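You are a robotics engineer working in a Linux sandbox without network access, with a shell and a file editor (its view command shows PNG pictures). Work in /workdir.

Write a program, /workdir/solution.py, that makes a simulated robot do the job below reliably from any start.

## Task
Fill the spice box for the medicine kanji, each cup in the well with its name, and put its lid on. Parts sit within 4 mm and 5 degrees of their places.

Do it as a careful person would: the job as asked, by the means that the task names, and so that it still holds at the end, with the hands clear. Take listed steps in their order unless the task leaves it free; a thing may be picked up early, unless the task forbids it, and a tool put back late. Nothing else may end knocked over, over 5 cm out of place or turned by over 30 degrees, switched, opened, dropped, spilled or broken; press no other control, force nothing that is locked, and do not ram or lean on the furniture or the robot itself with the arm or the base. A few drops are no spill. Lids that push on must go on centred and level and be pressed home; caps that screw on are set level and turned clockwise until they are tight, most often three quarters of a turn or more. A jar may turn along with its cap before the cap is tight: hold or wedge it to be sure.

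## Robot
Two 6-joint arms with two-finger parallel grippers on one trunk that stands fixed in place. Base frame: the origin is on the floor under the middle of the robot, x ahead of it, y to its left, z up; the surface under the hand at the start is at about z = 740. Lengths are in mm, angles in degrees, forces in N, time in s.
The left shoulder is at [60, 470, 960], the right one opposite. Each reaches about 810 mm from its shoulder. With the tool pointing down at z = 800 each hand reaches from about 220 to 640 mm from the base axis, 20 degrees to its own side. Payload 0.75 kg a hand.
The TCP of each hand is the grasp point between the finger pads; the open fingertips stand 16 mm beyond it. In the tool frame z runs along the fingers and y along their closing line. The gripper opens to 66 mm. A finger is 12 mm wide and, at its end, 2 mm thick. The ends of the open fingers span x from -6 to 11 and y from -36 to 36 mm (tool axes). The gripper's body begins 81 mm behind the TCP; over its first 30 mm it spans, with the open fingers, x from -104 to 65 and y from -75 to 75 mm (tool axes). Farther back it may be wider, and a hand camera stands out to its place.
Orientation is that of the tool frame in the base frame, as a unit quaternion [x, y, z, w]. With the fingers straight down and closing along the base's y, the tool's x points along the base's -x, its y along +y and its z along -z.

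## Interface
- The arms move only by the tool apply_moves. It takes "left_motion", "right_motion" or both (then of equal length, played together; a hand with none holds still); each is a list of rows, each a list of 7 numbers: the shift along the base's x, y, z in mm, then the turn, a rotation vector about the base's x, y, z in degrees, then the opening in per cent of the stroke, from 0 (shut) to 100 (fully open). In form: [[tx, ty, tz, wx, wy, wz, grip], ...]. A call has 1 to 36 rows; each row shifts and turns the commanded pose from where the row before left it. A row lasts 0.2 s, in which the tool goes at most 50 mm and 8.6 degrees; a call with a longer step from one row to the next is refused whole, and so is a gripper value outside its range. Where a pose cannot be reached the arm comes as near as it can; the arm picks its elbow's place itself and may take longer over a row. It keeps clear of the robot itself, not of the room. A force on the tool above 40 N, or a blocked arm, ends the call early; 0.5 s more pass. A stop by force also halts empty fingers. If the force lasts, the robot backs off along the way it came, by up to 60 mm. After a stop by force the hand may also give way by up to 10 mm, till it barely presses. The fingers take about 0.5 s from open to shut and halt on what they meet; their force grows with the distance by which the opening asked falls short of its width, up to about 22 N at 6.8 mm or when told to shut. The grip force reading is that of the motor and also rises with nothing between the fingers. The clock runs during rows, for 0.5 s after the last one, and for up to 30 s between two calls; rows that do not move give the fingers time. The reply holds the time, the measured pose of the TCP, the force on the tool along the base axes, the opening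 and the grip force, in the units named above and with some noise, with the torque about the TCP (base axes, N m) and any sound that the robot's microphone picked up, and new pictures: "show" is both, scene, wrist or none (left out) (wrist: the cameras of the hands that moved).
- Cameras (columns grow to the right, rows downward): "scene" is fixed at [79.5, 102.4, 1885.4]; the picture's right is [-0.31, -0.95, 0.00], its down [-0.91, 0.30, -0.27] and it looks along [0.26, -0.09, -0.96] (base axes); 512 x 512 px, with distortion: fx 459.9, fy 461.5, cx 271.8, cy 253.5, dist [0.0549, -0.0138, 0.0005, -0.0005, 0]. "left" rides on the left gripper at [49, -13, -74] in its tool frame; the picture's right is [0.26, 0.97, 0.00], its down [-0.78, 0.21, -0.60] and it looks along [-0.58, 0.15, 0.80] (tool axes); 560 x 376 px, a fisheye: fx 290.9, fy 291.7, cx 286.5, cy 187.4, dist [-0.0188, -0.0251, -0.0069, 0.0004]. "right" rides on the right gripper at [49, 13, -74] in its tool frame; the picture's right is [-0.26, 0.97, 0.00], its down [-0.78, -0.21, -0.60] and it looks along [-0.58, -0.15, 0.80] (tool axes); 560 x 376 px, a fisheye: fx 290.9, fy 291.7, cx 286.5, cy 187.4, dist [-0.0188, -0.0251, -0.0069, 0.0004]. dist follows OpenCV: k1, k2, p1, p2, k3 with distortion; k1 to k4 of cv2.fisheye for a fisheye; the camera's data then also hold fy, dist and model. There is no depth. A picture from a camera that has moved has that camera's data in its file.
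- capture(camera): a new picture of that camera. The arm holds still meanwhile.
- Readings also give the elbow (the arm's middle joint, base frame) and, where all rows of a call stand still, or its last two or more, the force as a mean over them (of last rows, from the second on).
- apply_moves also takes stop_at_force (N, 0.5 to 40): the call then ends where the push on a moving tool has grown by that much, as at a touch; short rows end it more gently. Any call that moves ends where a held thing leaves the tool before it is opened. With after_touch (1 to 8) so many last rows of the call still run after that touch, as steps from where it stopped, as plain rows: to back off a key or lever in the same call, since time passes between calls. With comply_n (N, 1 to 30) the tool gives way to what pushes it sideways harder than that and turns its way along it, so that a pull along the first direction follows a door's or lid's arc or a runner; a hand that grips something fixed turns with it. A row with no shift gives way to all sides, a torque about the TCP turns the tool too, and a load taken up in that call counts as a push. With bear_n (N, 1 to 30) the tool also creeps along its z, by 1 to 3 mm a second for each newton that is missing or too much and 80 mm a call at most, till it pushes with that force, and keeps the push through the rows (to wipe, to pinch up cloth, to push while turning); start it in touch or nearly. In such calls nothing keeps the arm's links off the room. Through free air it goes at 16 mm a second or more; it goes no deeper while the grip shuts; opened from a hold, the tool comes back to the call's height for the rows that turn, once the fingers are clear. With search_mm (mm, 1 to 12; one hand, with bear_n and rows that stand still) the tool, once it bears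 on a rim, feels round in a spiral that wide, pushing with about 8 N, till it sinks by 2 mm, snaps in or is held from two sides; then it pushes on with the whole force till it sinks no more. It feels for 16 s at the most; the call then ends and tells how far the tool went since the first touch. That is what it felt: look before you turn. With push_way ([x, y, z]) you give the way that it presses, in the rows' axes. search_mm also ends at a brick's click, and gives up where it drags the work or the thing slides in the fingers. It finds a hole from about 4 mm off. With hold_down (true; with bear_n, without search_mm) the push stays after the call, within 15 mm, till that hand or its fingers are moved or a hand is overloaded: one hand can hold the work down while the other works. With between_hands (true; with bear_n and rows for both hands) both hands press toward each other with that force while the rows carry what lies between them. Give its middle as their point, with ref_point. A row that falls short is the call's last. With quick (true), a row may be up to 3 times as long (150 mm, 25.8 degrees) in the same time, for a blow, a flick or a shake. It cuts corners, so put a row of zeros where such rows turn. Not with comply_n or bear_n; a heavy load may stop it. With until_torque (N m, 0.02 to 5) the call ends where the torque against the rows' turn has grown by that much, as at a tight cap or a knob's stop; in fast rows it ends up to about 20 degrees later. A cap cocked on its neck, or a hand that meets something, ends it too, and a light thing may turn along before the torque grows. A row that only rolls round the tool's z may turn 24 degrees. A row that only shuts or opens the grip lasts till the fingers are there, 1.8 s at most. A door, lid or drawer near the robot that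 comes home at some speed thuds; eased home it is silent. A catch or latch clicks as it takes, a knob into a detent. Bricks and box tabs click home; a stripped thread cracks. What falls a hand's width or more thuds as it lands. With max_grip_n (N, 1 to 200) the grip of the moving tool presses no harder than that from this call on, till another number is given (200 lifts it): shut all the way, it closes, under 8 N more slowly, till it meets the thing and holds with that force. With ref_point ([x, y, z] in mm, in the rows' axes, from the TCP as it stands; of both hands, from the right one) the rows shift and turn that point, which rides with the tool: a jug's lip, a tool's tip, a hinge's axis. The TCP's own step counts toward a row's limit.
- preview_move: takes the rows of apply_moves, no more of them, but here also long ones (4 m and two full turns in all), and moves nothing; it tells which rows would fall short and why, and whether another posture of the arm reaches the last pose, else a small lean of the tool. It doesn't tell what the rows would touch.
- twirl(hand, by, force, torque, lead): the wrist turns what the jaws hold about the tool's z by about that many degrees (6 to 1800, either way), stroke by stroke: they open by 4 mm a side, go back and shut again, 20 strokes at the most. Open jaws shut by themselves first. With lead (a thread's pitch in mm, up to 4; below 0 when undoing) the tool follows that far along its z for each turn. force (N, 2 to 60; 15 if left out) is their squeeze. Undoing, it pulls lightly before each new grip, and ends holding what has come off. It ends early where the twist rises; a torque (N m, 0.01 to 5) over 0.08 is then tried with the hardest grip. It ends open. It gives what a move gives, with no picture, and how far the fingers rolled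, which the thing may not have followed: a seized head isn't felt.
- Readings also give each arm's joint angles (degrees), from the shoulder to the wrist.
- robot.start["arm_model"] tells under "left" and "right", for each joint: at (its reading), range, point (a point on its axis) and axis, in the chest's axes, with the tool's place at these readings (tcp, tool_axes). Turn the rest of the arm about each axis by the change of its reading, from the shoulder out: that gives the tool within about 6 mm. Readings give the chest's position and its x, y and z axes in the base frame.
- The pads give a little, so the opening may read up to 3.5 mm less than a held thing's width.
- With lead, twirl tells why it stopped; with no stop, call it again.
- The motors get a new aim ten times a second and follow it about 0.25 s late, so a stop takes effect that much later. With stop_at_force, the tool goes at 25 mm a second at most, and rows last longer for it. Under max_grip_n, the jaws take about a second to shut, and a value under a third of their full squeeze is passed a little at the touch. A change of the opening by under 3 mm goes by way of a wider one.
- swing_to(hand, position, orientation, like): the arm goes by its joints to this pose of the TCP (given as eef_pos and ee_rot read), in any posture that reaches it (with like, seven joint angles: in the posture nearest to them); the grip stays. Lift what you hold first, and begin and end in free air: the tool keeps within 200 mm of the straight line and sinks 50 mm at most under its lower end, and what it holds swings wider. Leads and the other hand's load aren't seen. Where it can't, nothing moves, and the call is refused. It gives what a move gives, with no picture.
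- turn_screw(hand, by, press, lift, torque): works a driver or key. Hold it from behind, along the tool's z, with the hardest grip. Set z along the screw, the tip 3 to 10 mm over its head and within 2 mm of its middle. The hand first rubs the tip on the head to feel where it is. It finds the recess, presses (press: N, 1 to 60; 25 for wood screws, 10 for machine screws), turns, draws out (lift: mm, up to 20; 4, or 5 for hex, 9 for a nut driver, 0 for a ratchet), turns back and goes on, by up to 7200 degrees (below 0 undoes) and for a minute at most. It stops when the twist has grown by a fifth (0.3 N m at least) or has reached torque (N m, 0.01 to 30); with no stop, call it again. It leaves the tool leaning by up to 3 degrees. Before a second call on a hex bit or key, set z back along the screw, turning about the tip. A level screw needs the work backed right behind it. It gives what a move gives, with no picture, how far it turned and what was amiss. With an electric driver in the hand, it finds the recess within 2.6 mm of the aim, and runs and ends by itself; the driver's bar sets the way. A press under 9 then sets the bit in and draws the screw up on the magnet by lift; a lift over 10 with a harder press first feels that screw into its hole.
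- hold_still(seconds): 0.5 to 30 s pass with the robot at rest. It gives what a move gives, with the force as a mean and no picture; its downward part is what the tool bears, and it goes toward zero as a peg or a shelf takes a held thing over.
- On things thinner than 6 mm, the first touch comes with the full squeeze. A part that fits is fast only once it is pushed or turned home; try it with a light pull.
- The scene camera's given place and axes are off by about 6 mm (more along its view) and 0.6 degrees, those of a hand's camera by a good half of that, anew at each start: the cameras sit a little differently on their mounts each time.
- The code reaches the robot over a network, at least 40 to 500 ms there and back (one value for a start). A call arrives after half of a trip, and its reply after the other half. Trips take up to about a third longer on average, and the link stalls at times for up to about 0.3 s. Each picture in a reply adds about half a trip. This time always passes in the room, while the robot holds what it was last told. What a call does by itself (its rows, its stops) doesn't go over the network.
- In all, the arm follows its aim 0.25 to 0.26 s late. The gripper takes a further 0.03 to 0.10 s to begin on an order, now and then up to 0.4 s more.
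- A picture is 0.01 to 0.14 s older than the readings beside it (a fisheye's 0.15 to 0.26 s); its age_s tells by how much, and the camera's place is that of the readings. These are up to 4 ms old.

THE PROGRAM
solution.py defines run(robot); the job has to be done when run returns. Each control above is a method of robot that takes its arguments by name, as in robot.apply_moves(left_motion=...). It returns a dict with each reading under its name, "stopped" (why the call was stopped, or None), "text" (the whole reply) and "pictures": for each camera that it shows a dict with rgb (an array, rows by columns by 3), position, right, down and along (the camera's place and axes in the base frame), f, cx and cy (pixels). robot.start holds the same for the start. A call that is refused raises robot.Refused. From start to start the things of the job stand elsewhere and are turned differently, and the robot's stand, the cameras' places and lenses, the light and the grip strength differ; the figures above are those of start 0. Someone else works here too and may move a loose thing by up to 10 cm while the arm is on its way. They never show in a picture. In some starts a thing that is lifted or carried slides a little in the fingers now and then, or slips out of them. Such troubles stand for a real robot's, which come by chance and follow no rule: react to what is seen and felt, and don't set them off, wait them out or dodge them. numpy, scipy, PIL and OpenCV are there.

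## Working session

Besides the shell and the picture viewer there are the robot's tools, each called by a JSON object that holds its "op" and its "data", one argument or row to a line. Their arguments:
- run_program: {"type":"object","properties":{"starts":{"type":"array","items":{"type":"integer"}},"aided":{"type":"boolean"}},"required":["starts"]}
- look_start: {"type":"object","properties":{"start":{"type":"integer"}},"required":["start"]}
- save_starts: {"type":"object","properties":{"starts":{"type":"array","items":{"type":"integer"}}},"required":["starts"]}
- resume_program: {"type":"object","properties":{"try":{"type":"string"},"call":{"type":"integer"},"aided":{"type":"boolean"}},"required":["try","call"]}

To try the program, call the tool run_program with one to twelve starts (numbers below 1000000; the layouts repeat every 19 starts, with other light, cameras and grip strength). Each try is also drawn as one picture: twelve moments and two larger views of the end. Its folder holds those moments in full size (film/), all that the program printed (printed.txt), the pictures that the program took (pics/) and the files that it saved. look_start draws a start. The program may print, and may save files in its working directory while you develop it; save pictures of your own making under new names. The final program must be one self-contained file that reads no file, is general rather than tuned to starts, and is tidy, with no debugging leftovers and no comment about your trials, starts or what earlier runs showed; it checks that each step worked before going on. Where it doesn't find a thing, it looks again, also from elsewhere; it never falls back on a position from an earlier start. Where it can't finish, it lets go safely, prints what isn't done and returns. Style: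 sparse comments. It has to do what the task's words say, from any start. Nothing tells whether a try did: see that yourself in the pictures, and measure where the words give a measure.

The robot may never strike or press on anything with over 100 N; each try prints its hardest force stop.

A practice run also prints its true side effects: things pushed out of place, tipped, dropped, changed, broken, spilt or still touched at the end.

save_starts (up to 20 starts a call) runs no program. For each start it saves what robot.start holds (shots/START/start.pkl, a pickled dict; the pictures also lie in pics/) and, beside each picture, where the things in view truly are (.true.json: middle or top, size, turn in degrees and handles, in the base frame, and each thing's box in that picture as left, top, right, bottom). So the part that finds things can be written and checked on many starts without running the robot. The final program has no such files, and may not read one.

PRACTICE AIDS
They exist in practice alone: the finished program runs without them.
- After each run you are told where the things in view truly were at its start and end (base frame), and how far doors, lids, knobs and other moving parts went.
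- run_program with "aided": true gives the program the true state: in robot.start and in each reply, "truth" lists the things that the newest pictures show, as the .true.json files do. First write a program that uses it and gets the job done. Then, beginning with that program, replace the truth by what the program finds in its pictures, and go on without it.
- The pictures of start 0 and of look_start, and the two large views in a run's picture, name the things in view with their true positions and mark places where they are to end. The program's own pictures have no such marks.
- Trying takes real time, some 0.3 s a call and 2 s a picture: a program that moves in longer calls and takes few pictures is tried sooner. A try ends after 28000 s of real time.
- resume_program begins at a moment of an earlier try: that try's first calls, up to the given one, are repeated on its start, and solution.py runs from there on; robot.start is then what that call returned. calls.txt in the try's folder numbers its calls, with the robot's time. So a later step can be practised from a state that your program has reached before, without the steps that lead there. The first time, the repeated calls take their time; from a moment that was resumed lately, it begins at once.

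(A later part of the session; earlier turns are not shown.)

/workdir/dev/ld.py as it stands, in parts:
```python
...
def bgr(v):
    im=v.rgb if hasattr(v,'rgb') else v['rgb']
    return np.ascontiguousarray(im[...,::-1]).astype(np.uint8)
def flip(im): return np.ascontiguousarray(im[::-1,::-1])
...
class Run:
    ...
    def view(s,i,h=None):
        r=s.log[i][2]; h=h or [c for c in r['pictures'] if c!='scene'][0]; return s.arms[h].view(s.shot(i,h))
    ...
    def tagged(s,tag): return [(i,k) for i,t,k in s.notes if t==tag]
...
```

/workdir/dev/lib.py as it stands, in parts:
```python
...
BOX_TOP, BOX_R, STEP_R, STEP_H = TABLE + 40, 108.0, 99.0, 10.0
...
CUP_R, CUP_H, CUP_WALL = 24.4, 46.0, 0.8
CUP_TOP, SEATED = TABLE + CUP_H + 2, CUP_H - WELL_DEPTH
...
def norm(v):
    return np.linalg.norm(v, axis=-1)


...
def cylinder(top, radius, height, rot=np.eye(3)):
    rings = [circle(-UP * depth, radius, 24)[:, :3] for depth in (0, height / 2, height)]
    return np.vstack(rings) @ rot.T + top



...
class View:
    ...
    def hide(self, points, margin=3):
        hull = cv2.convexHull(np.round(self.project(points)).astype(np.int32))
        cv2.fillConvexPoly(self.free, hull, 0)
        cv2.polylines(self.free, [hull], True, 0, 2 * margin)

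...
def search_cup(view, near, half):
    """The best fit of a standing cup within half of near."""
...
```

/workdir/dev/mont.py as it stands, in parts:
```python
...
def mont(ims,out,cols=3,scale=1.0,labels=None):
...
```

```bash
cd /workdir; cat src/e_job.py
```

```text
# ---------------------------------------------------------------- the job

# Each new study of the box looks from other sides (degrees) and bears a little more misfit (sigmas).
STUDIES = (0, 5), (12, 6), (-12, 7), (6, 9)


class Job:
    def __init__(self, robot):
        self.left, self.right = self.arms = Arm(robot, "left"), Arm(robot, "right")
        # Till the box has been seen, this is only where to look first.
        self.box, self.box_rot = np.array([420.0, -80.0, BOX_TOP]), np.eye(3)
        self.box_seen, self.table_views, self.flat, self.front = False, [], None, 0.0
        self.studies = iter(STUDIES)
        self.cups, self.filled = {}, {}
        self.lid_home, self.covered = None, False
        self.active, self.put_back = self.right, None
        self.lost_at, self.empty_places, self.missed_grips, self.vain_searches = self.box, [], [], 0

    def use(self, arm):
        """Get the other arm out of this one's way."""
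        for other in self.arms:
            if other is not arm and not other.parked:
                self.active = other
                other.move(*other.route(np.array([320.0, 380.0 * other.side, 980.0]), hand_rot(-20 * other.side, 0)))
                other.parked = True
        if arm:
            arm.parked, self.active = False, arm

    def persist(self, step, done, tries, failure):
        """Repeat a step, clearing up after each mishap, till it is done."""
        for _ in range(tries):
            if not attempt(step):
                self.recover()
            if done():
                return
        raise GiveUp(failure)

    def recover(self):
        """Put back what the hand still holds, open it and lift it clear."""
        arm = self.active
        if self.put_back:
            # A fall is noticed late: it lies some way back.
            way = arm.came_from - arm.pos
            self.lost_at = arm.pos + unit(way) * min(norm(way), 140)
        for _ in range(2):
            if arm.holding and self.put_back:
                attempt(self.put_back)
        self.put_back = None
        attempt(arm.set_grip, OPEN)
        attempt(arm.move, (at_height(arm.pos, max(arm.pos[2], CLEAR)), arm.rot))

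    # The box, and the arms' calibration on it

    def well(self, index):
        return self.box + self.box_rot @ WELLS[index]

    def glimpse_box(self, arm, skew=0):
        """Where the box roughly is, and the picture of it. A faint match is looked at from elsewhere."""
        best, aim, picture = 0.1, self.box, None
        for swing in (0, 0, -22, 22):
            shot = arm.shoot(*arm.route(*arm.swung(arm.viewpoint(aim, skew, -5, 320), swing)))
            score, pos, _ = search_box(arm.view(shot), self.box, 200, pitches=(-4, -2, 0, 2, 4))
            note('glimpse', arm=arm.name, score=score, pos=pos)  #D
            print('cal glimpse', arm.name, round(float(score), 2), pos)  #D
            if score > best:
                best, aim, picture = score, at_height(pos, BOX_TOP), shot
            if best > 0.35:
                break
        if not picture:
            raise Trouble("the box was not found")
        return aim, picture

    def study_box(self, arm, skew, tolerance):
        """Calibrate an arm on several pictures of the box. Returns the box's pose and the pictures."""
        self.use(arm)
        arm.offsets = np.zeros(6)
        near, first = self.glimpse_box(arm, skew)
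        middle, shots, sightings = arm.viewpoint(near, skew, 5, 270, 17), [first], []
        sides = [arm.viewpoint(near, skew + swing, lean, distance)
                 for swing, lean, distance in ((30, 5, 230), (0, 25, 210), (-30, 10, 230))]
        for pose in (arm.swung(middle, 12), *sides, arm.swung(middle, -12)):
            shots.append(arm.shoot(*arm.route(*pose)))
            note('cal', arm=arm.name)  #D
        if not arm.find_mount(shots):
            raise Trouble(f"the {arm.name} fingers were not made out")
        for shot in shots:
            view = arm.view(shot)
            _, pos, rot = search_box(view, near, 30, pitches=(0,) if sightings else (-4, -2, 0, 2, 4))
            fit = view.fit(box_edges, pos, rot, [15] * 3 + [6] * 3, (10, 8, 6, 4, 3, 2, 2), 100)
            print('cal', arm.name, round(fit.quality, 2), fit.pos)  #D
            if fit.quality > 0.6:
                sightings.append(arm.sighting(shot, fit))
                near, facing, worst = arm.calibrate(sightings)
        if len(sightings) < 5 or worst > tolerance:
            raise Trouble(f"the {arm.name} camera's pictures of the box do not agree")
        print('cal', arm.offsets, worst, arm.mount_shift)  #D
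        return near, facing, shots

    def set_up(self):
        """Calibrate both arms, bring them into one frame, and read which well is which."""
        study = next(self.studies)
        self.box, rot, right_shots = self.study_box(self.right, *study)
        seen, _, left_shots = self.study_box(self.left, *study)
        sweeps = np.radians([np.cross(UP, self.box - self.right.shoulder), -np.cross(UP, seen - self.left.shoulder)])
        angles = np.linalg.solve(sweeps[:, :2].T, (seen - self.box)[:2])
        if norm(angles) > 4:
            self.use(self.right)
            if norm(self.glimpse_box(self.right)[0] - self.box) > 15:
                raise Trouble("the box was moved meanwhile")
        for arm, angle in zip((self.right, self.left), angles):
            arm.offsets[0] += angle * arm.axes[0, 2]
        self.box, rot = self.right.swung((self.box, rot), angles[0])
        matches = np.zeros(6)
        for arm, shots in ((self.right, right_shots), (self.left, left_shots)):
            fits = [(view, view.fit(box_edges, self.box, rot, [5] * 3 + [2] * 3, least=100))
                    for view in map(arm.view, shots)]
            fits = [(view, fit) for view, fit in fits if fit.quality > 0.6]
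            if not fits:
                raise Trouble("the box was moved meanwhile")
            arm.cast = colour_cast(fits)
            for view, fit in fits:
                matches += [label_match(view, fit.pos, fit.rot @ turn(UP * 60 * k)) for k in range(6)]
        self.table_views = [self.right.view(shot) for shot in right_shots]
        if np.diff(np.sort(matches))[-1] < 5:
            raise Trouble("the wells' labels were not made out")
        self.box_rot, self.box_seen = rot @ turn(UP * 60 * matches.argmax()), True
        print('box', self.box, heading(self.box_rot[:, 0]), angles, matches, 100 * self.left.cast, 100 * self.right.cast)  #D
        for arm in self.arms: note('calibrated', arm=arm.name, offsets=arm.offsets, mount_shift=arm.mount_shift, mount_rot=arm.mount_rot, cast=arm.cast, box=self.box, yaw=heading(self.box_rot[:, 0]))  #D

    def track_box(self, view, half=0):
        """Correct the box's pose; where it is not as expected, search within half of there."""
        def fit_from(pos, rot, spread):
            return view.fit(lambda eye: box_edges(eye, self.filled), pos, rot, spread, (10, 7, 5, 3, 2, 2), 60)

        fit = fit_from(at_height(self.box, BOX_TOP), level(self.box_rot), [3, 3, 2.5, 0.5, 0.5, 0.7])
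        if half and fit.quality < 0.6:
            yaws = heading(self.box_rot[:, 0]) + np.arange(-27, 28, 3)
            other = fit_from(*search_box(view, self.box, half, yaws, self.filled)[1:], [5, 5, 3, 0.5, 0.5, 3])
            print('  box searched %.2f %.2f' % (fit.quality, other.quality))  #D
            fit = other if other.quality > fit.quality + 0.05 else fit
        print('  box q %.2f' % fit.quality, fit.pos - self.box, turned(fit.rot @ level(self.box_rot).T), np.sqrt(np.diag(fit.cov))[:3])  #D
        note('box', fit=tuple(fit), filled=self.filled, arm=self.active.name)  #D
        self.box_seen = fit.quality > 0.5
        if self.box_seen:
            self.box, self.box_rot = fit.pos, fit.rot
        return self.box_seen

    def find_box(self):
        arm = self.right
        self.use(arm)
        for swing, distance in ((0, 230), (0, 320), (-20, 320), (20, 320)):
            view = arm.look(*arm.route(*arm.swung(arm.viewpoint(self.box, 0, 5, distance), swing)))
            if self.track_box(view, distance / 2):
                return
        raise Trouble("the box was not found")

    # Finding the cups

    def names_left(self):
        return [name for name in SPICES if name not in ORDER[:len(self.filled)]]

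    def rename(self, cups):
        self.cups = name_cups(cups, self.names_left())

    def tops(self, but=None):
        return [cup.top for cup in self.cups.values() if cup is not but]

    def overlook(self, arm):
        self.use(arm)
        views = []
        for bearing, radius in ((-45, 470), (-28, 490), (-12, 490), (4, 460), (5, 290), (-25, 270), (-55, 290)):
            pos = at_height(arm.shoulder + turn(UP * bearing * arm.side) @ [radius, 0, 0], TABLE + 250)
            views.append(arm.look(*arm.route(pos, hand_rot(bearing * arm.side, -12))))
            note('survey', arm=arm.name)  #D
        return views

    def survey(self, views):
        cups = []
        for cup in spot_cups(views, self.box):
            known = [other for other in self.cups.values() if norm(other.top - cup.top) < 15 and other.studied]
            if known:
                cup.costs, cup.studied = known[0].costs, True
            if known or all(norm(place - cup.top) > 15 for place in self.empty_places):
                cups.append(cup)
        self.rename(cups)
        print('cups', {name: (cup.top[:2].round().tolist(), cup.score, round(float(cup.cost(name)))) for name, cup in self.cups.items()}, len(cups))  #D
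        self.flat = flat_places(views + self.table_views, self.tops())
        self.front = min([self.box[0] - BOX_R + CUP_R] + [top[0] for top in self.tops()])

    def locate(self, name):
        views = []
        for arm in self.arms:
            views += self.overlook(arm)
            self.survey(views)
            if name in self.cups:
                return
        self.rescue(name)

    def lose(self, name):
        self.lost_at = self.cups.pop(name).top
        self.empty_places.append(self.lost_at)

    def see_cup(self, name, view, half):
        cup = self.cups[name]
        fit = search_cup(view, cup.top, half)
        print('  cup q %.2f' % fit.quality, fit.pos - cup.top, fit.pos[2].round(1), turned(fit.rot))  #D
        note('cup', arm=self.active.name, name=name, fit=tuple(fit))  #D
        if fit.quality < 0.6 or abs(fit.pos[2] - cup.top[2]) > 12:
            self.lose(name)
            raise Trouble(f"the {name} cup is not where it was")
        cup.top = fit.pos

    def identify(self, name, view):
        cup = self.cups[name]
        foot, _, top = lettering([view], cup.top - CUP_H / 2 * UP, np.eye(3), 0.2)
        if foot > top + 0.005:
            self.lose(name)
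            raise Trouble(f"the {name} cup is upside down")
        costs = close_costs(view, cup.top)
        print('  close', costs[list(SPICES).index(name)].round(1), np.sort(costs)[:2], np.sort(cup.costs)[:2])  #D
        cup.costs, cup.studied = cup.costs / 2 + costs, True
        cup.costs -= min(map(cup.cost, self.names_left()))
        self.rename(list(self.cups.values()))
        if self.cups.get(name) is not cup:
            raise Trouble(f"this is not the {name} cup")

    # Moving the cups

    def misgiving(self, point, rot):
        """How near a grip comes to those that have failed at this place."""
        return sum(max(20 - norm(turned(rot @ tried.T)), 0) for place, tried in self.missed_grips
                   if norm((place - point)[:2]) < 20)

    def facing(self, arm, point, lean, others):
        """The hand's turn at a cup's place that leaves the fingers most room; None if it is out of reach."""
        by_box = BOX_R < norm((point - self.box)[:2]) < BOX_R + 55
        widest = 110 if by_box or point[0] < BODY_FRONT + 90 else 40
        swings = np.arange(-widest, widest + 1, 5)
        rots = [hand_rot(arm.bearing(point) + swing, lean) for swing in swings]
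        fingers = point + np.array([[42 * rot[:, 1], -42 * rot[:, 1]] for rot in rots])
        gaps = norm((fingers[:, :, None] - np.reshape(others, (-1, 3)))[..., :2]) - CUP_R
        costs = np.clip(16 - gaps, 0, None).sum((1, 2)) + (swings / 15) ** 2
        onto_box = by_box * np.clip(BOX_R + 10 - norm((fingers - self.box)[..., :2]).min(1), 0, None)
        costs += 3 * onto_box
        costs += [3 * max(15 - body_gap(point, rot), 0) + self.misgiving(point, rot) for rot in rots]
        return next((rots[i] for i in costs.argsort() if onto_box[i] < 6 and arm.reaches(point, rots[i])), None)

    def plan(self, cup, start, end):
        """An arm that can take a cup from start to end at one lean, and the hand's turn at both."""
        others = self.tops(cup) + [self.well(index) for index in self.filled]
        for lean, arm in product((12, 15, 8, 18, 4, 21, 0, 24, 27), self.arms):
            first = self.facing(arm, at_height(start, CUP_TOP), lean, others)
            last = None if first is None else self.facing(arm, at_height(end, CUP_TOP), lean, others)
            if last is not None:
                return arm, first, last
        return None

    def free_places(self, but=None):
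        """Flat places for a cup, with the room to spare at each."""
        places, room = self.flat
        margin = np.minimum(room - 4, norm((places - self.box)[:, :2]) - BOX_R - CUP_R - 15)
        margin = np.minimum(margin, places[:, 0] - max(BODY_FRONT + 100, self.front - 25))
        for top in self.tops(but):
            margin = np.minimum(margin, norm((places - top)[:, :2]) - 2 * CUP_R - 17)
        return places[margin > 0], margin[margin > 0]

    def relay_place(self, cup, goal):
        """A free place that a cup can be taken to: one from which it can go on to goal, or else one nearer to it."""
        places, margin = self.free_places(cup)
        far = np.max([norm((places - arm.shoulder)[:, :2]) for arm in self.arms], 0)
        stretch, near_edge = np.maximum(far - 590, 0), np.maximum(self.front + 110 - places[:, 0], 0)
        tried, nearest = [cup.top], None
        for place in places[np.argsort((stretch / 22) ** 2 + 0.05 * near_edge - np.minimum(margin, 15))]:
            if norm((place - tried)[:, :2]).min() < 22:
                continue
            tried.append(place)
            if self.plan(cup, cup.top, place):
                if self.plan(cup, place, goal):
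                    return place
                if norm(place - goal) < norm((cup.top if nearest is None else nearest) - goal):
                    nearest = place
        return nearest

    def pick(self, arm, name, rot):
        """Take a cup by its top; returns its pose in the hand."""
        self.use(arm)
        cup = self.cups[name]
        view = arm.look(*arm.route(cup.top - rot @ (arm.camera + 150 * turn([0, -24, 0])[:, 2]), rot))
        self.see_cup(name, view, 32)
        self.identify(name, view)
        sink = PINCH_DEPTH * UP + rot @ PINCH
        self.see_cup(name, arm.hover(cup.top - sink, rot, 37), 12)
        arm.come_down(cup.top - sink, rot)
        print('  grasp', (arm.pos - cup.top + sink) @ turn(UP * arm.bearing(arm.pos)))  #D
        if norm((arm.pos - cup.top + sink) / [5, 5, 7]) > 1:
            self.missed_grips.append((cup.top, rot))
            raise Trouble(f"the hand did not get round the {name} cup")
        self.lost_at = self.cups.pop(name).top
        arm.set_grip(0)
        note('grasped', arm=arm.name, name=name, top=cup.top)  #D
        print('  width', arm.width)  #D
        if not 42 < arm.width < 53:
            raise Trouble(f"the {name} cup was not gripped")
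        held, home = ((cup.top - arm.pos) @ arm.rot * [1, 0, 1], arm.rot.T), cup.top - CUP_H * UP
        self.put_back = lambda: self.set_down(arm, name, cup, held, home, rot)
        return held

    def see_held(self, arm, view, held):
        """The held cup's pose in the hand, or None."""
        def fit_from(slide, tip):
            rot = turn(tip * arm.rot[:, 1]) @ arm.rot @ held[1]
            pos = arm.pos + arm.rot @ held[0] - slide * UP + PINCH_DEPTH * (rot - arm.rot @ held[1])[:, 2]
            return view.fit(cup_edges, pos, rot, [2, 2, 3, 2, 2, 0.1], (10, 7, 5, 3, 2, 2), 100)

        fit = fit_from(0, 0)
        if fit.quality < 0.66:
            fit = best_of(fit_from(slide, tip) for slide in (0, 5, 10, 15) for tip in (-20, -10, 0, 10, 20))
            print('  held searched')  #D
        now = (fit.pos - arm.pos) @ arm.rot, arm.rot.T @ fit.rot
        print('  held q %.2f' % fit.quality, now[0], now[0] - held[0], turned(now[1] @ held[1].T), arm.width)  #D
        note('held', arm=arm.name, fit=tuple(fit), before=held)  #D
        view.hide(cylinder(fit.pos, CUP_R + 1, CUP_H, fit.rot))
        return now if fit.quality > 0.5 else None

    def let_go(self, arm):
        arm.set_grip(2 * CUP_R + 8)
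        arm.move((arm.pos + 35 * UP, arm.rot), step=10, still=0)
        arm.grip, self.put_back = 100.0, None

    def set_down(self, arm, name, cup, held, place, rot):
        held = self.see_held(arm, arm.look(*arm.route(at_height(hand_for(place, rot, held), CLEAR), rot)), held) or held
        rot = upright(rot, held)
        goal = hand_for(place, rot, held)
        arm.move((arm.above(goal, rot, 25), rot), step=15)
        arm.move((arm.above(goal, rot, 8), rot), step=12)
        arm.move((goal - 6 * UP, rot), step=4)
        print('  set down', arm.pos - goal)  #D
        cup.top = at_height(arm.pos + arm.rot @ held[0], place[2] + CUP_H)
        self.cups[name] = cup
        self.let_go(arm)

    def insert(self, arm, index, held, rot):
        def hand_at(depth):
            return hand_for(self.well(index) - depth * UP, rot, held)

        def depth():
            return (hand_at(0) - arm.pos)[2]

        aside = at_height(hand_at(0), CLEAR) - unit(at_height(rot[:, 2] - rot[:, 0], 0)) * (110 * norm(rot[:2, 2]) + 5)
        view = arm.look(*arm.route(*arm.swung((aside, rot), 7.5 * arm.side)))
        held = self.see_held(arm, view, held)
        if not held:
            raise Trouble("the cup does not sit well in the hand")
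        if not self.track_box(view, 110) or arm.spare_reach(at_height(hand_at(0), CLEAR), rot) < 3:
            raise Trouble("the box is not where it was")
        for _ in range(4):
            rot = upright(rot, held)
            view = arm.hover(hand_at(-2), rot, 25)
            held = self.see_held(arm, view, held) or held
            if not self.track_box(view) and not self.track_box(view, 110):
                raise Trouble("the box is not where it was")
            if norm((hand_at(0) - arm.pos)[:2]) > 20:
                arm.move((at_height(arm.pos, CLEAR), rot))
                continue
            note('hover', arm=arm.name, index=index, box=self.box, rot=self.box_rot)  #D
            arm.come_down(hand_at(-2), rot)
            B = turn(UP * arm.bearing(arm.pos))  #D
            print('  entry', (arm.pos - hand_at(-2)) @ B, turned(arm.rot @ rot.T))  #D
            note('entry', arm=arm.name, index=index)  #D
            arm.move((hand_at(9), rot), step=4)
            print('  depth', (arm.pos - hand_at(0)) @ B, arm.reply[arm.name + '_contact_force'])  #D
            if depth() < 5:
                ring = circle(hand_at(depth()), 2.0, 8)[:, :3]
                arm.move(*[(pos, rot) for pos in ring], (hand_at(depth()), rot))
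                print('  wiggled', (arm.pos - hand_at(0)) @ B, arm.reply[arm.name + '_contact_force'])  #D
            if depth() >= 5:
                break
            arm.move((arm.pos + 45 * UP, rot), step=10)
        else:
            raise Trouble("the cup did not go into its well")
        room = hand_at(0)[2] - 20.5 - self.well(index)[2]
        arm.move((hand_at(min(room, WELL_DEPTH + 2)), rot), step=4)
        print('  bottom', room.round(1), (arm.pos - hand_at(0)) @ B, arm.reply[arm.name + '_contact_force'])  #D
        self.let_go(arm)
        if not self.check_seat(arm, index):
            self.lost_at = self.well(index)
            raise Trouble("the cup does not sit in its well")

    def check_seat(self, arm, index):
        for swing in (0, 30):
            view = arm.look(*arm.route(*arm.viewpoint(self.well(index), swing, 5, 190)))
            self.filled[index] = WELLS[index] + SEATED * UP
            self.track_box(view, 110)
            fit = view.fit(rim_edges, self.well(index) + SEATED * UP, np.eye(3), [2, 2, 2, 1, 1, 0.1], (5, 3, 2, 2))
            off = (fit.pos - self.box) @ self.box_rot - self.filled[index]
            print('  seated q %.2f' % fit.quality, off, turned(fit.rot))  #D
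            note('seated', arm=arm.name, index=index, fit=tuple(fit))  #D
            if fit.quality > 0.55 and norm(off[:2]) < 3.5 and off[2] < 5:
                self.filled[index], self.empty_places = self.filled[index] + at_height(off, 0), []
                return True
            del self.filled[index]
        return False

    def bring_cup(self, index):
        """One leg of a cup's way: into its well or, where no arm reaches both, to a place between the arms."""
        name = ORDER[index]
        print(name)  #D
        if not self.box_seen:
            self.find_box()
        if name not in self.cups:
            return self.locate(name)
        cup = self.cups[name]
        plan = self.plan(cup, cup.top, self.well(index))
        if plan:
            arm, first, last = plan
            print('  plan', arm.name, tilt_of(-first[:, 2]).round())  #D
            return self.insert(arm, index, self.pick(arm, name, first), last)
        place = self.relay_place(cup, self.well(index))
        print('  relay', place)  #D
        if place is None:
            self.lose(name)
            raise Trouble(f"no way was found to bring the {name} cup to the box")
        arm, first, last = self.plan(cup, cup.top, place)
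        print('  plan', arm.name, tilt_of(-first[:, 2]).round())  #D
        self.set_down(arm, name, cup, self.pick(arm, name, first), place, last)
```

```bash
cd /workdir; cat src/f_rescue.py src/g_lid.py src/h_run.py; cat dev/ld.py dev/ed.py dev/rec.py dev/x16.py dev/sum2.sh
```

```text
    # A cup that has fallen

    def nearest_arm(self, point):
        return min(self.arms, key=lambda arm: norm((point - arm.shoulder)[:2]) - 60 * (arm is self.active))

    def look_round(self, site, spread, distance):
        """Look for a stray cup from three sides, with the known cups left out."""
        arm, views = self.nearest_arm(site), []
        self.use(arm)
        for swing, lean in ((-spread, 10), (0, -15), (spread, 10)):
            view = arm.look(*arm.route(*arm.viewpoint(site, swing, lean, distance, 28)))
            note('near', arm=arm.name)  #D
            tops = self.tops() + [self.box + self.box_rot @ top for top in self.filled.values()]
            for top, fit in [(top, search_cup(view, top, 12)) for top in tops]:
                height = CUP_H if norm((top - self.box)[:2]) > BOX_R else SEATED
                view.hide(cylinder(fit.pos if fit.quality > 0.5 else top, CUP_R + 1, height), 2)
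            views.append(view)
        found = find_stray(views, site, self.box, self.box_rot)
        print('  stray', site[:2], '%.2f' % found[0], found[1], round(tilt_of(found[2])), round(heading(found[2])))  #D
        note('stray', site=site, found=found, tops=tops, box=self.box)  #D
        return found

    def search_stray(self, name):
        """Search outwards from where the cup was lost; a doubtful find is looked at again."""
        def within_sight(point):
            return np.clip(point, [250, -500, CUP_TOP - 20], [620, 700, CUP_TOP + 20])

        sites = level_grid(np.array([425.0, 100.0 - 75 * self.vain_searches, 0]), (150, 525), 150).reshape(-1, 3)
        sites = sorted([self.lost_at, *sites], key=lambda site: norm((site - self.lost_at)[:2]))
        for site in sites:
            merit, middle, axis = self.look_round(within_sight(at_height(site, 0)), 45, 215)
            if 0.57 < merit < 0.95:
                first = middle
                merit, middle, axis = self.look_round(within_sight(first), 60, 195)
                merit += 0.27 if norm(middle - first) < 20 else 0.13
            if merit >= 0.95:
                return middle, axis
        self.vain_searches, self.empty_places = self.vain_searches + 1, []
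        raise (Trouble if self.vain_searches < 2 else GiveUp)(f"the {name} cup was not found")

    def crowding(self, pos, rot):
        """How deep the open hand would reach into the things round it."""
        points = HAND[:, :3] @ rot.T + pos
        things = [np.r_[top, CUP_R] for top in self.tops()] + [np.r_[self.box, BOX_R], np.r_[pos[:2], TABLE + 5, 1000]]
        things = np.array(things + [np.r_[self.box + self.box_rot @ top, CUP_R] for top in self.filled.values()])
        gaps = points[:, None] - things[:, :3]
        depth = np.minimum(things[:, 3] + 2 - norm(gaps[..., :2]), 4 - gaps[..., 2])
        depth = np.maximum(depth.max(1), points[:, 0] - max(BACK + 60, pos[0] + 50))
        return max((depth * HAND[:, 3]).max(), 0) + max(15 - body_gap(pos, rot), 0)

    def plan_rescue(self, middle, axis):
        """A grip across a tipped cup from which a lean of the hand stands it up, or lays it down if upside down."""
        tilt, options = tilt_of(axis), []
        askew, due = 8 < tilt < 172, tilt - 90 * (tilt > 130)
        for arm in self.arms:
            towards = (heading(axis) - arm.bearing(middle) + 180) % 360 - 180
            swings = [np.clip(towards, -160, 160)] if askew else range(-105, 106, 15)
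            rolls = range(-24, 25, 8) if askew else [0]
            for swing, lean, roll in product(swings, range(-30, 26, 5), rolls):
                rot = turn(roll * axis) @ hand_rot(arm.bearing(middle) + swing, lean)
                if not arm.reaches(middle, rot):
                    continue
                left = due + lean - 45
                cost = (max(left, 0) / 10) ** 2 + 30 * (left > 36) + ((due + lean) / 40) ** 2 + (lean / 30) ** 2
                cost += abs(towards - swing) / 5 * askew + abs(swing) / 100 + abs(roll) / 2
                cost += self.misgiving(middle, rot)
                for ahead, aside in product((-8, 0, 8, 13), (-9, -5, 0, 5, 9)):
                    offset = ahead * axis + aside * rot[:, 1] - rot @ PINCH
                    extra = self.crowding(middle + offset, rot) + abs(ahead - 3) / 8 + (aside / 4.5) ** 2
                    options.append((cost + extra, arm, offset, rot))
        if not options:
            raise Trouble("the fallen cup is out of reach")
        best = min(options, key=lambda option: option[0])  #D
        print('  rescue plan %.1f' % best[0], best[1].name, best[2] @ best[3], best[1].swing(middle, best[3]).round(), tilt_of(-best[3][:, 2]).round(), round(float(self.crowding(middle + best[2], best[3])), 1))  #D
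        return min(options, key=lambda option: option[0])[1:]

    def rescue(self, name):
        middle, axis = self.search_stray(name)
        self.lost_at, index = middle, ORDER.index(name)
        in_well = axis[2] > 0 and norm(middle - self.well(index) - (SEATED - CUP_H / 2) * UP) < 8
        if in_well and self.check_seat(self.active, index):
            return
        arm, offset, rot = self.plan_rescue(middle, axis)
        self.use(arm)
        back = unit(UP - rot[2, 1] * rot[:, 1])
        arm.move(*arm.route(middle + offset + 75 * back, rot))
        view = arm.look((middle + offset + 55 * back, rot), step=10)
        starts = level_grid(middle, 10, 2.5).reshape(-1, 3)
        fit = best_of(fit_stray(view, start, axis, self.box, (3, 3, 2, 3, 3, 3)) for start in starts)
        print('  stray q %.2f' % fit.quality, fit.pos - middle, fit.rot[:, 2] - axis)  #D
        note('strayhover', arm=arm.name, fit=tuple(fit))  #D
        if fit.quality < 0.4:
            raise Trouble(f"the fallen {name} cup is not where it was")
        goal = fit.pos + offset
        arm.move((goal + 40 * back, rot), step=8)
        arm.come_down(goal, rot)
        print('  stray grasp', arm.pos - goal, arm.reply[arm.name + '_contact_force'])  #D
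        if arm.pos[2] - goal[2] > 8:
            self.missed_grips.append((middle, rot))
            raise Trouble(f"the hand did not get round the fallen {name} cup")
        arm.set_grip(0)
        print('  stray width', arm.width)  #D
        if not 42 < arm.width < 55:
            raise Trouble(f"the fallen {name} cup was not gripped")
        held = (fit.pos - arm.pos) @ arm.rot * [1, 0, 1], unit(axis @ arm.rot * [1, 0, 1])
        self.put_back = lambda: self.stand_up(arm, name, *held)
        self.stand_up(arm, name, *held)

    def stand_up(self, arm, name, middle, axis):
        """Set the held cup on a free place, so near to upright that it settles on its foot."""
        lean = np.clip(np.degrees(np.arctan2(-axis[0], -axis[2])), -10, 45)
        places, margins = self.free_places()
        options = []
        for place, margin in list(zip(places, margins))[::len(places) // 300 + 1]:
            for swing in (-110, -90, -70, 70, 90, 110) if lean > 15 else (-30, 0, 30):
                rot = hand_rot(arm.bearing(place) + swing, lean)
                up = rot @ axis
                pos = place + resting_height(up) * UP + at_height(up, 0) * CUP_H * 0.6 - rot @ middle
                if arm.reaches(pos, rot):
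                    cost = abs(norm((place - arm.shoulder)[:2]) - 450) / 40 + norm(pos - arm.pos) / 150
                    cost += abs(swing) / 100 + self.crowding(pos, rot) - 0.3 * min(margin, 25)
                    options.append((cost, place, pos, rot))
        if not options:
            raise Trouble("there is no free place for the cup")
        _, place, pos, rot = min(options, key=lambda option: option[0])
        print('  stand up', place, lean.round(), arm.swing(pos, rot).round(), round(float(self.crowding(pos, rot)), 1), tilt_of(rot @ axis).round())  #D
        arm.move((at_height(arm.pos, max(arm.pos[2] + 40, CLEAR + 20)), arm.rot), step=20, still=0)
        arm.move(*arm.route(at_height(pos, CLEAR + 20), rot), (pos + 25 * UP, rot))
        arm.move((pos + 8 * UP, rot), step=8)
        arm.move((pos - 5 * UP, rot), step=4)
        print('  stood', arm.pos - pos, arm.reply[arm.name + '_contact_force'])  #D
        arm.set_grip(OPEN)
        self.put_back, self.empty_places = None, []
        self.cups[name] = Cup(place + CUP_H * UP, np.zeros(len(SPICES)))
        arm.move((arm.pos + 40 * UP, rot), step=10)

    # The lid

    def see_lid(self, view, guesses, least=0.6):
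        fit = search_lid(view, guesses)
        print('  lid q %.2f' % fit.quality, fit.pos, fit.pos - self.box, turned(fit.rot))  #D
        note('lid', arm='right', fit=tuple(fit))  #D
        return fit if fit.quality > least else None

    def lid_guesses(self, spot, half):
        """The lid lies on the table or, once it has been moved, maybe on the box or leaning against it."""
        guesses = [(at_height(spot, TABLE), np.eye(3), half, 1)]
        if self.lid_home is not None:
            guesses += [(self.box + rise * UP, np.eye(3), 100, 4) for rise in (-STEP_H, 10)]
            guesses += [(self.box + turn(UP * way) @ [out, 0, rise], tipped(tilt, way), 45, 5)
                        for way in range(0, 360, 30) for out, rise, tilt in ((110, -6, 20), (180, -20, 12))]
        return guesses

    def find_lid(self):
        arm = self.right
        self.use(arm)
        spots = [arm.shoulder + turn(UP * bearing) @ [400, 0, 0] for bearing in (12, -15, 35)]
        if self.lid_home is not None:
            spots = [self.lost_at, self.box] + spots + [self.box + [-60, 130, 0]]
        for spot in spots:
            view = arm.look(*arm.route(*arm.viewpoint(at_height(spot, BOX_TOP), 0, -10, 310, 28)))
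            lid = self.see_lid(view, self.lid_guesses(spot, 230))
            if lid:
                view = arm.look(*arm.route(*arm.viewpoint(lid.pos + KNOB, 0, 5, 200)))
                lid = (self.see_lid(view, [(lid.pos, lid.rot, 20, 3)])
                       or self.see_lid(view, self.lid_guesses(lid.pos, 110)))
            if lid:
                return lid
        raise Trouble("the lid was not found")

    def lid_lean(self, lid):
        """The least lean of the hand that lets it carry the lid between here and the box."""
        arm = self.right
        for lean in range(5, 30, 2):
            ends = [(at_height(point, BOX_TOP + LID_CARRY + KNOB[2]), hand_rot(arm.bearing(point), lean))
                    for point in (lid.pos, self.box)]
            if all(arm.spare_reach(*end) > 35 for end in ends):
                return lean
        raise Trouble("the lid or the box is out of reach")

    def take_lid(self, lid, flat):
        """Take the lid by its knob. Returns where it hangs in the hand, and the hand's lean that keeps it level."""
        arm, lean = self.right, self.lid_lean(lid)
        self.lost_at = lid.pos
        pos, tilt = (at_height(lid.pos, TABLE), np.eye(3)) if flat else lid[:2]
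        rot = tilt @ hand_rot(arm.bearing(pos), lean)
        offset = tilt @ KNOB - rot @ KNOB_PINCH
        arm.move(*arm.route(arm.above(pos + offset, rot, 90), rot), still=0)
        lid = self.see_lid(arm.hover(pos + offset, rot, 55), [(pos, tilt, 20, 1 if flat else 2)], 0.47)
        if not lid:
            raise Trouble("the lid is not where it was")
        if flat:
            pos = at_height(lid.pos, np.clip(lid.pos[2], TABLE - 2, TABLE + 3))
        else:
            pos = lid.pos + (lid.rot - tilt) @ KNOB + UP
        arm.come_down(pos + offset, rot)
        print('  lid grasp', arm.pos - pos - offset, lean)  #D
        arm.set_grip(0)
        print('  lid width', arm.width, arm.pos - pos - offset)  #D
        if not 22 < arm.width < 32 or norm(arm.pos - pos - offset) > 7:
            raise Trouble("the lid's knob was not gripped")
        held = ((at_height(pos, TABLE) if flat else pos) - arm.pos) @ arm.rot * [1, 0, 1]
        self.put_back = lambda: self.lay_lid_down(held, lean)
        return held, lean

    def carry_lid(self, place, held, lean, depth):
        """Lower the lid's rim to depth under place, or till it rests. Returns the hand's place for depth 0."""
        arm, rot = self.right, hand_rot(self.right.bearing(place), lean)
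        goal, height = place - rot @ held, BOX_TOP + LID_CARRY - (rot @ held)[2]
        lifted = at_height(arm.pos, max(height, arm.pos[2] + 30))
        arm.move((lifted, arm.rot), (lifted, hand_rot(arm.bearing(lifted), lean)),
                 (arm.above(goal, rot, height - goal[2]), rot), (arm.above(goal, rot, 40), rot), step=25)
        if arm.come_down(goal + 3 * UP, rot):
            print('  lid entry', arm.pos - goal)  #D
            arm.move((goal - depth * UP, rot), step=4)
        return goal

    def leave_lid(self):
        arm = self.right
        arm.set_grip(OPEN)
        self.put_back, self.lost_at = None, arm.pos
        arm.move((arm.pos + 50 * UP, arm.rot), step=15)

    def lay_lid_down(self, held, lean):
        self.carry_lid(self.lid_home, held, lean, 8)
        self.leave_lid()

    def press_lid_on(self, held, lean):
        arm = self.right
        goal = self.carry_lid(self.box, held, lean, STEP_H + 6)
        print('  lid down', arm.pos - goal, arm.reply['right_contact_force'])  #D
        arm.drive([], still=6, bear_n=10, push_way=[0, 0, -1])
        print('  lid pressed', arm.pos - goal, arm.reply['right_contact_force'])  #D
        # The knob may have slid in the fingers, so the hand's height tells only of a plain miss.
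        if arm.pos[2] > goal[2] + 8:
            raise Trouble("the lid does not go down on the box")
        self.leave_lid()

    def lid_sits(self):
        """Whether the lid is centred, level and down on the box, as seen from two sides."""
        arm, seat, fits = self.right, at_height(self.box, BOX_TOP - STEP_H), []
        for swing in (-40, 40):
            view = arm.look(*arm.route(*arm.viewpoint(self.box + 20 * UP, swing, 15, 230)))
            fits.append(self.see_lid(view, [(seat, np.eye(3), 20, 3)]))
        if not any(fits):
            return False
        lid = best_of(filter(None, fits))
        print('  lid sits', lid.pos - seat, tilt_of(lid.rot[:, 2]).round(1))  #D
        return norm((lid.pos - seat)[:2]) < 5 and lid.pos[2] < seat[2] + 1.5 and tilt_of(lid.rot[:, 2]) < 1.6

    def cover(self):
        lid = self.find_lid()
        if lid.pos[2] > TABLE + 10:
            return self.lay_lid_down(*self.take_lid(lid, False))
        if self.lid_home is None:
            self.lid_home = at_height(lid.pos, TABLE)
        self.find_box()
        self.press_lid_on(*self.take_lid(lid, True))
        self.covered = self.lid_sits()


def run(robot):
    np.set_printoptions(precision=1, suppress=True, linewidth=200)  #D
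    job = Job(robot)
    try:
        job.persist(job.set_up, lambda: job.box_seen, len(STUDIES), "the box was not made out")
        for index, name in enumerate(ORDER):
            job.persist(lambda: job.bring_cup(index), lambda: index in job.filled, 16,
                        f"the {name} cup is not in its well")
        job.persist(job.cover, lambda: job.covered, 8, "the lid does not sit on the box")
        print("The box is filled and its lid is on.")
    except GiveUp as reason:
        left = [f"the {name} cup" for name in ORDER[len(job.filled):]] + ["the lid"]
        print(f"Stopped: {reason}. Not in place: {', '.join(left)}.")
    attempt(job.use, None)
import sys; sys.path.insert(0,'/workdir/dev')
from lib import *; from mont import mont; import pickle,types,time
np.set_printoptions(precision=2,suppress=True,linewidth=200)
def bgr(v):
    im=v.rgb if hasattr(v,'rgb') else v['rgb']
    return np.ascontiguousarray(im[...,::-1]).astype(np.uint8)
def flip(im): return np.ascontiguousarray(im[::-1,::-1])
def draw(im,v,P,col=(0,255,0),s=1):
    for u in v.project(P[:,:3]): cv2.circle(im,tuple(np.round(((u+0.5)*s-0.5)*16).astype(int).tolist()),10,col,-1,cv2.LINE_AA,4)
class Run:
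    def __init__(s,d):
        s.log,s.notes=pickle.load(open(d+'/log.pkl','rb')); s.arms={}; s.cal={}
        for h in('left','right'):
            a=Arm(types.SimpleNamespace(start=s.log[0][2]),h); a.drive=lambda *x,**k:True; s.arms[h]=a
        for i,tag,k in s.notes:
            if tag=='calibrated':
                a=s.arms[k['arm']]; a.offsets,a.mount_shift,a.mount_rot=k['offsets'].copy(),k['mount_shift'],k['mount_rot'];a.cast=k.get('cast',np.ones(3)); s.cal[k['arm']]=k
    def truth(s,i):
        T={}
        for n,k,r in s.log[:i+1]:
            if isinstance(r,dict): T.update({t['name']:t for t in r.get('truth',[])})
        return T
    def untwist(s):
        b=np.array(s.truth(3)['spice box']['centre'])
        for h,k in s.cal.items():
            a=s.arms[h]; d=a.bearing(b)-a.bearing(k['box']); a.offsets[0]+=d*a.axes[0][2]
            k['box']=turn(UP*d)@(k['box']-a.shoulder)+a.shoulder; k['yaw']+=d
    def view(s,i,h=None):
        r=s.log[i][2]; h=h or [c for c in r['pictures'] if c!='scene'][0]; return s.arms[h].view(s.shot(i,h))
    def shot(s,i,h):
        r=s.log[i][2]; a=s.arms[h]; a.read(r); return Shot(r['pictures'][h],a.joints,a.width)
    def tagged(s,tag): return [(i,k) for i,t,k in s.notes if t==tag]
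import lib
lib.note=lambda *a,**k:None
def sub(f,a,b):
    f='/workdir/src/'+f; s=open(f).read(); assert s.count(a)==1,(f,a,s.count(a)); open(f,'w').write(s.replace(a,b))
def between(f,a,b,new):
    f='/workdir/src/'+f; s=open(f).read(); i=s.index(a); j=s.index(b,i) if b else len(s); open(f,'w').write(s[:i]+new+s[j:])


class _Rec:
    def __init__(s, robot):
        s._r = robot; s.start = robot.start; s.Refused = robot.Refused; s.log = [('start', {}, robot.start)]
    def __getattr__(s, n):
        f = getattr(s._r, n)
        def g(**k):
            r = f(**k); s.log.append((n, k, r)); return r
        return g
_run = run
_NOTES = []
def note(tag, **k):
    import copy
    _NOTES.append((len(_REC.log) - 1, tag, copy.deepcopy(k)))
def run(robot):
    import pickle, sys, traceback
    global _REC
    _REC = _Rec(robot); out = sys.stdout; sys.stdout = open('out.txt', 'w')
    try: _run(_REC)
    except Exception: traceback.print_exc(file=out); traceback.print_exc(file=sys.stdout)
    finally:
        sys.stdout.close(); sys.stdout = out
        pickle.dump((_REC.log, _NOTES), open('log.pkl', 'wb'))
        print(open('out.txt').read().strip().split('\n')[-1][:60])


class _Dropper:
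    def __init__(s, robot, rng): s._r = robot; s.start = robot.start; s.Refused = robot.Refused; s.name = None; s.rng = rng
    def __getattr__(s, n): return getattr(s._r, n)
    def apply_moves(s, **k):
        if s.name is None: return s._r.apply_moves(**k)
        key = [x for x in k if x.endswith('_motion')][0]; rows = k[key]; name, s.name = s.name, None
        at = int(s.rng.integers(3, max(len(rows) - 2, 4)))
        k[key] = [r[:6] + [100.0 if i >= at else r[6]] for i, r in enumerate(rows[:at + 4])]; k['show'] = 'none'
        s._r.apply_moves(**k); r = dict(s._r.hold_still(seconds=2))
        t = {t['name']: t for t in s._r.capture(camera='scene')['truth']}.get(name + ' cup')
        print('DROP', name, key[0], at, len(rows), t and (t['centre'], t['tilt'], t['yaw']))
        r['stopped'] = 'dropped'; r[key[:-7] + '_width'] = 0.0
        return r

def run(robot):
    np.set_printoptions(precision=1, suppress=True, linewidth=200)
    rng = np.random.default_rng(int(abs(robot.start['left_eef_pos'][0]) * 10) + SEED)
    robot = _Dropper(robot, rng); job = Job(robot)
    job.persist(job.set_up, lambda: job.box_seen, 4, "x")
    pick = job.pick; todo = set(ORDER[1:])
    def dropping_pick(arm, name, rot):
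        held = pick(arm, name, rot)
        direct = job.plan(None, arm.pos, job.well(ORDER.index(name))) is not None
        if name in todo and (direct or rng.random() < 0.35):
            todo.discard(name); robot.name = name
        return held
    job.pick = dropping_pick
    try:
        for index, name in enumerate(ORDER):
            job.persist(lambda: job.bring_cup(index), lambda: index in job.filled, 14, f"the {name} cup is not in its well")
        print('done\n')
    except GiveUp as e: print('GAVE UP', e)
SEED = 1
#!/bin/bash
cd /workdir; for f in runs/$1_*/out.txt; do echo "$(dirname $f | cut -d_ -f2): $(grep -v '^ \|^cal\|^box\|^cups\|^[a-z]*$\|arm dropped' $f | sed 's/\.0//g; s/DROP //; s/the //g' | cut -c1-70 | tr '\n' '|') sites $(grep -c '  stray \[' $f) rescues $(grep -c 'rescue plan' $f)"; done
```

```bash
cd /workdir; grep -n "DROP fenugreek" -A 14 runs/049_start22/out.txt | cut -c1-200; cat dev/mont.py; grep -n '  stray \[' runs/049_start22/out.txt | tail -66 | head -14
```

```text
224:DROP fenugreek r 8 13 ([423.0, -69.0, 822.0], 0, -90.0)
225-the right arm dropped
226-fenugreek
227-cups {'pepper': ([610.0, 259.0], 0.73, 1), 'chilli': ([386.0, 232.0], 0.95, 1), 'mustard': ([302.0, 236.0], 0.82, 1)} 3
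228-cups {'pepper': ([610.0, 258.0], 0.73, 1), 'chilli': ([386.0, 232.0], 0.94, 2), 'mustard': ([302.0, 236.0], 0.82, 1)} 3
229-  stray [417.2 -54.8] 0.75 [425.7 -68.3 819.5] 0 -46
230-  stray [425.7 -68.3] 0.58 [ 421.  -122.   773.7] 3 -7
231-  stray [ 425. -125.] 0.64 [499.7 -61.  815.1] 129 178
232-  stray [499.7 -61. ] 0.46 [416.  -76.  832.8] 134 -94
233-  stray [425.  25.] 0.46 [438.3 -72.5 824.4] 47 163
234-  stray [ 275. -125.] 0.39 [ 331.6 -127.5  818.8] 59 160
235-  stray [275.  25.] 0.38 [330.5 -62.4 807.2] 90 -171
236-  stray [ 575. -125.] 0.46 [476.3 -93.6 810.6] 64 -40
237-  stray [575.  25.] 0.46 [516.   -5.9 813. ] 121 179
238-  stray [ 425. -275.] 0.47 [ 385.2 -187.4  774.7] 64 82
import sys,cv2,numpy as np
def mont(ims,out,cols=3,scale=1.0,labels=None):
    h=max(i.shape[0] for i in ims); w=max(i.shape[1] for i in ims)
    rows=-(-len(ims)//cols); M=np.zeros((rows*h,cols*w,3),np.uint8)
    for k,i in enumerate(ims):
        i=i.copy()
        if labels: cv2.putText(i,str(labels[k]),(4,16),0,0.5,(0,255,255),1)
        M[k//cols*h:k//cols*h+i.shape[0],k%cols*w:k%cols*w+i.shape[1]]=i
    if scale!=1: M=cv2.resize(M,None,fx=scale,fy=scale,interpolation=cv2.INTER_AREA if scale<1 else cv2.INTER_CUBIC)
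    cv2.imwrite(out,M)
if __name__=='__main__':
    out,cols,scale=sys.argv[1],int(sys.argv[2]),float(sys.argv[3]); fs=sys.argv[4:]
    ims=[cv2.imread(f) for f in fs]
    ims=[i[::-1,::-1] if ('left' in f or 'right' in f) else i for i,f in zip(ims,fs)]
    mont(ims,out,cols,scale,[f.split('/')[-1][:-4] for f in fs])
60:  stray [344.3  91.1] 1.00 [392.9  25.3 802.2] 1 114
161:  stray [399.6  -1.3] 0.81 [496.7 -40.1 802.6] 88 14
162:  stray [496.7 -40.1] 0.95 [495.5 -41.1 802.7] 88 13
183:  stray [ 332.  -203.5] 1.01 [ 334.2 -201.3  761.1] 89 -39
229:  stray [417.2 -54.8] 0.75 [425.7 -68.3 819.5] 0 -46
230:  stray [425.7 -68.3] 0.58 [ 421.  -122.   773.7] 3 -7
231:  stray [ 425. -125.] 0.64 [499.7 -61.  815.1] 129 178
232:  stray [499.7 -61. ] 0.46 [416.  -76.  832.8] 134 -94
233:  stray [425.  25.] 0.46 [438.3 -72.5 824.4] 47 163
234:  stray [ 275. -125.] 0.39 [ 331.6 -127.5  818.8] 59 160
235:  stray [275.  25.] 0.38 [330.5 -62.4 807.2] 90 -171
236:  stray [ 575. -125.] 0.46 [476.3 -93.6 810.6] 64 -40
237:  stray [575.  25.] 0.46 [516.   -5.9 813. ] 121 179
238:  stray [ 425. -275.] 0.47 [ 385.2 -187.4  774.7] 64 82
```

```bash
cd /workdir; cat > dev/u100.py <<'E'
from ld import *
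R=Run('runs/049_start22')
st=R.tagged('stray'); nr=R.tagged('near')
k=[j for j,(i,n) in enumerate(st) if abs(n['site'][0]-417.2)<0.2][0]
ims=[]
for j in (k,k+1):
    for i,n in nr[3*j:3*j+3]:
        v=R.view(i); im=bgr(v)
        for top in st[j][1]['tops']:
            fit=search_cup(v,top,12)
            height = CUP_H if norm((top - st[j][1]['box'])[:2]) > BOX_R else SEATED
            v.hide(cylinder(fit.pos if fit.quality > 0.5 else top, CUP_R + 1, height), 2)
        im[v.free<0.5]=im[v.free<0.5]*0.5+np.array([100,0,0])
        ims.append(flip(im))
mont(ims,'v/a.png',3,1.0)
E
python3 dev/u100.py
```

```text
(no output)
```

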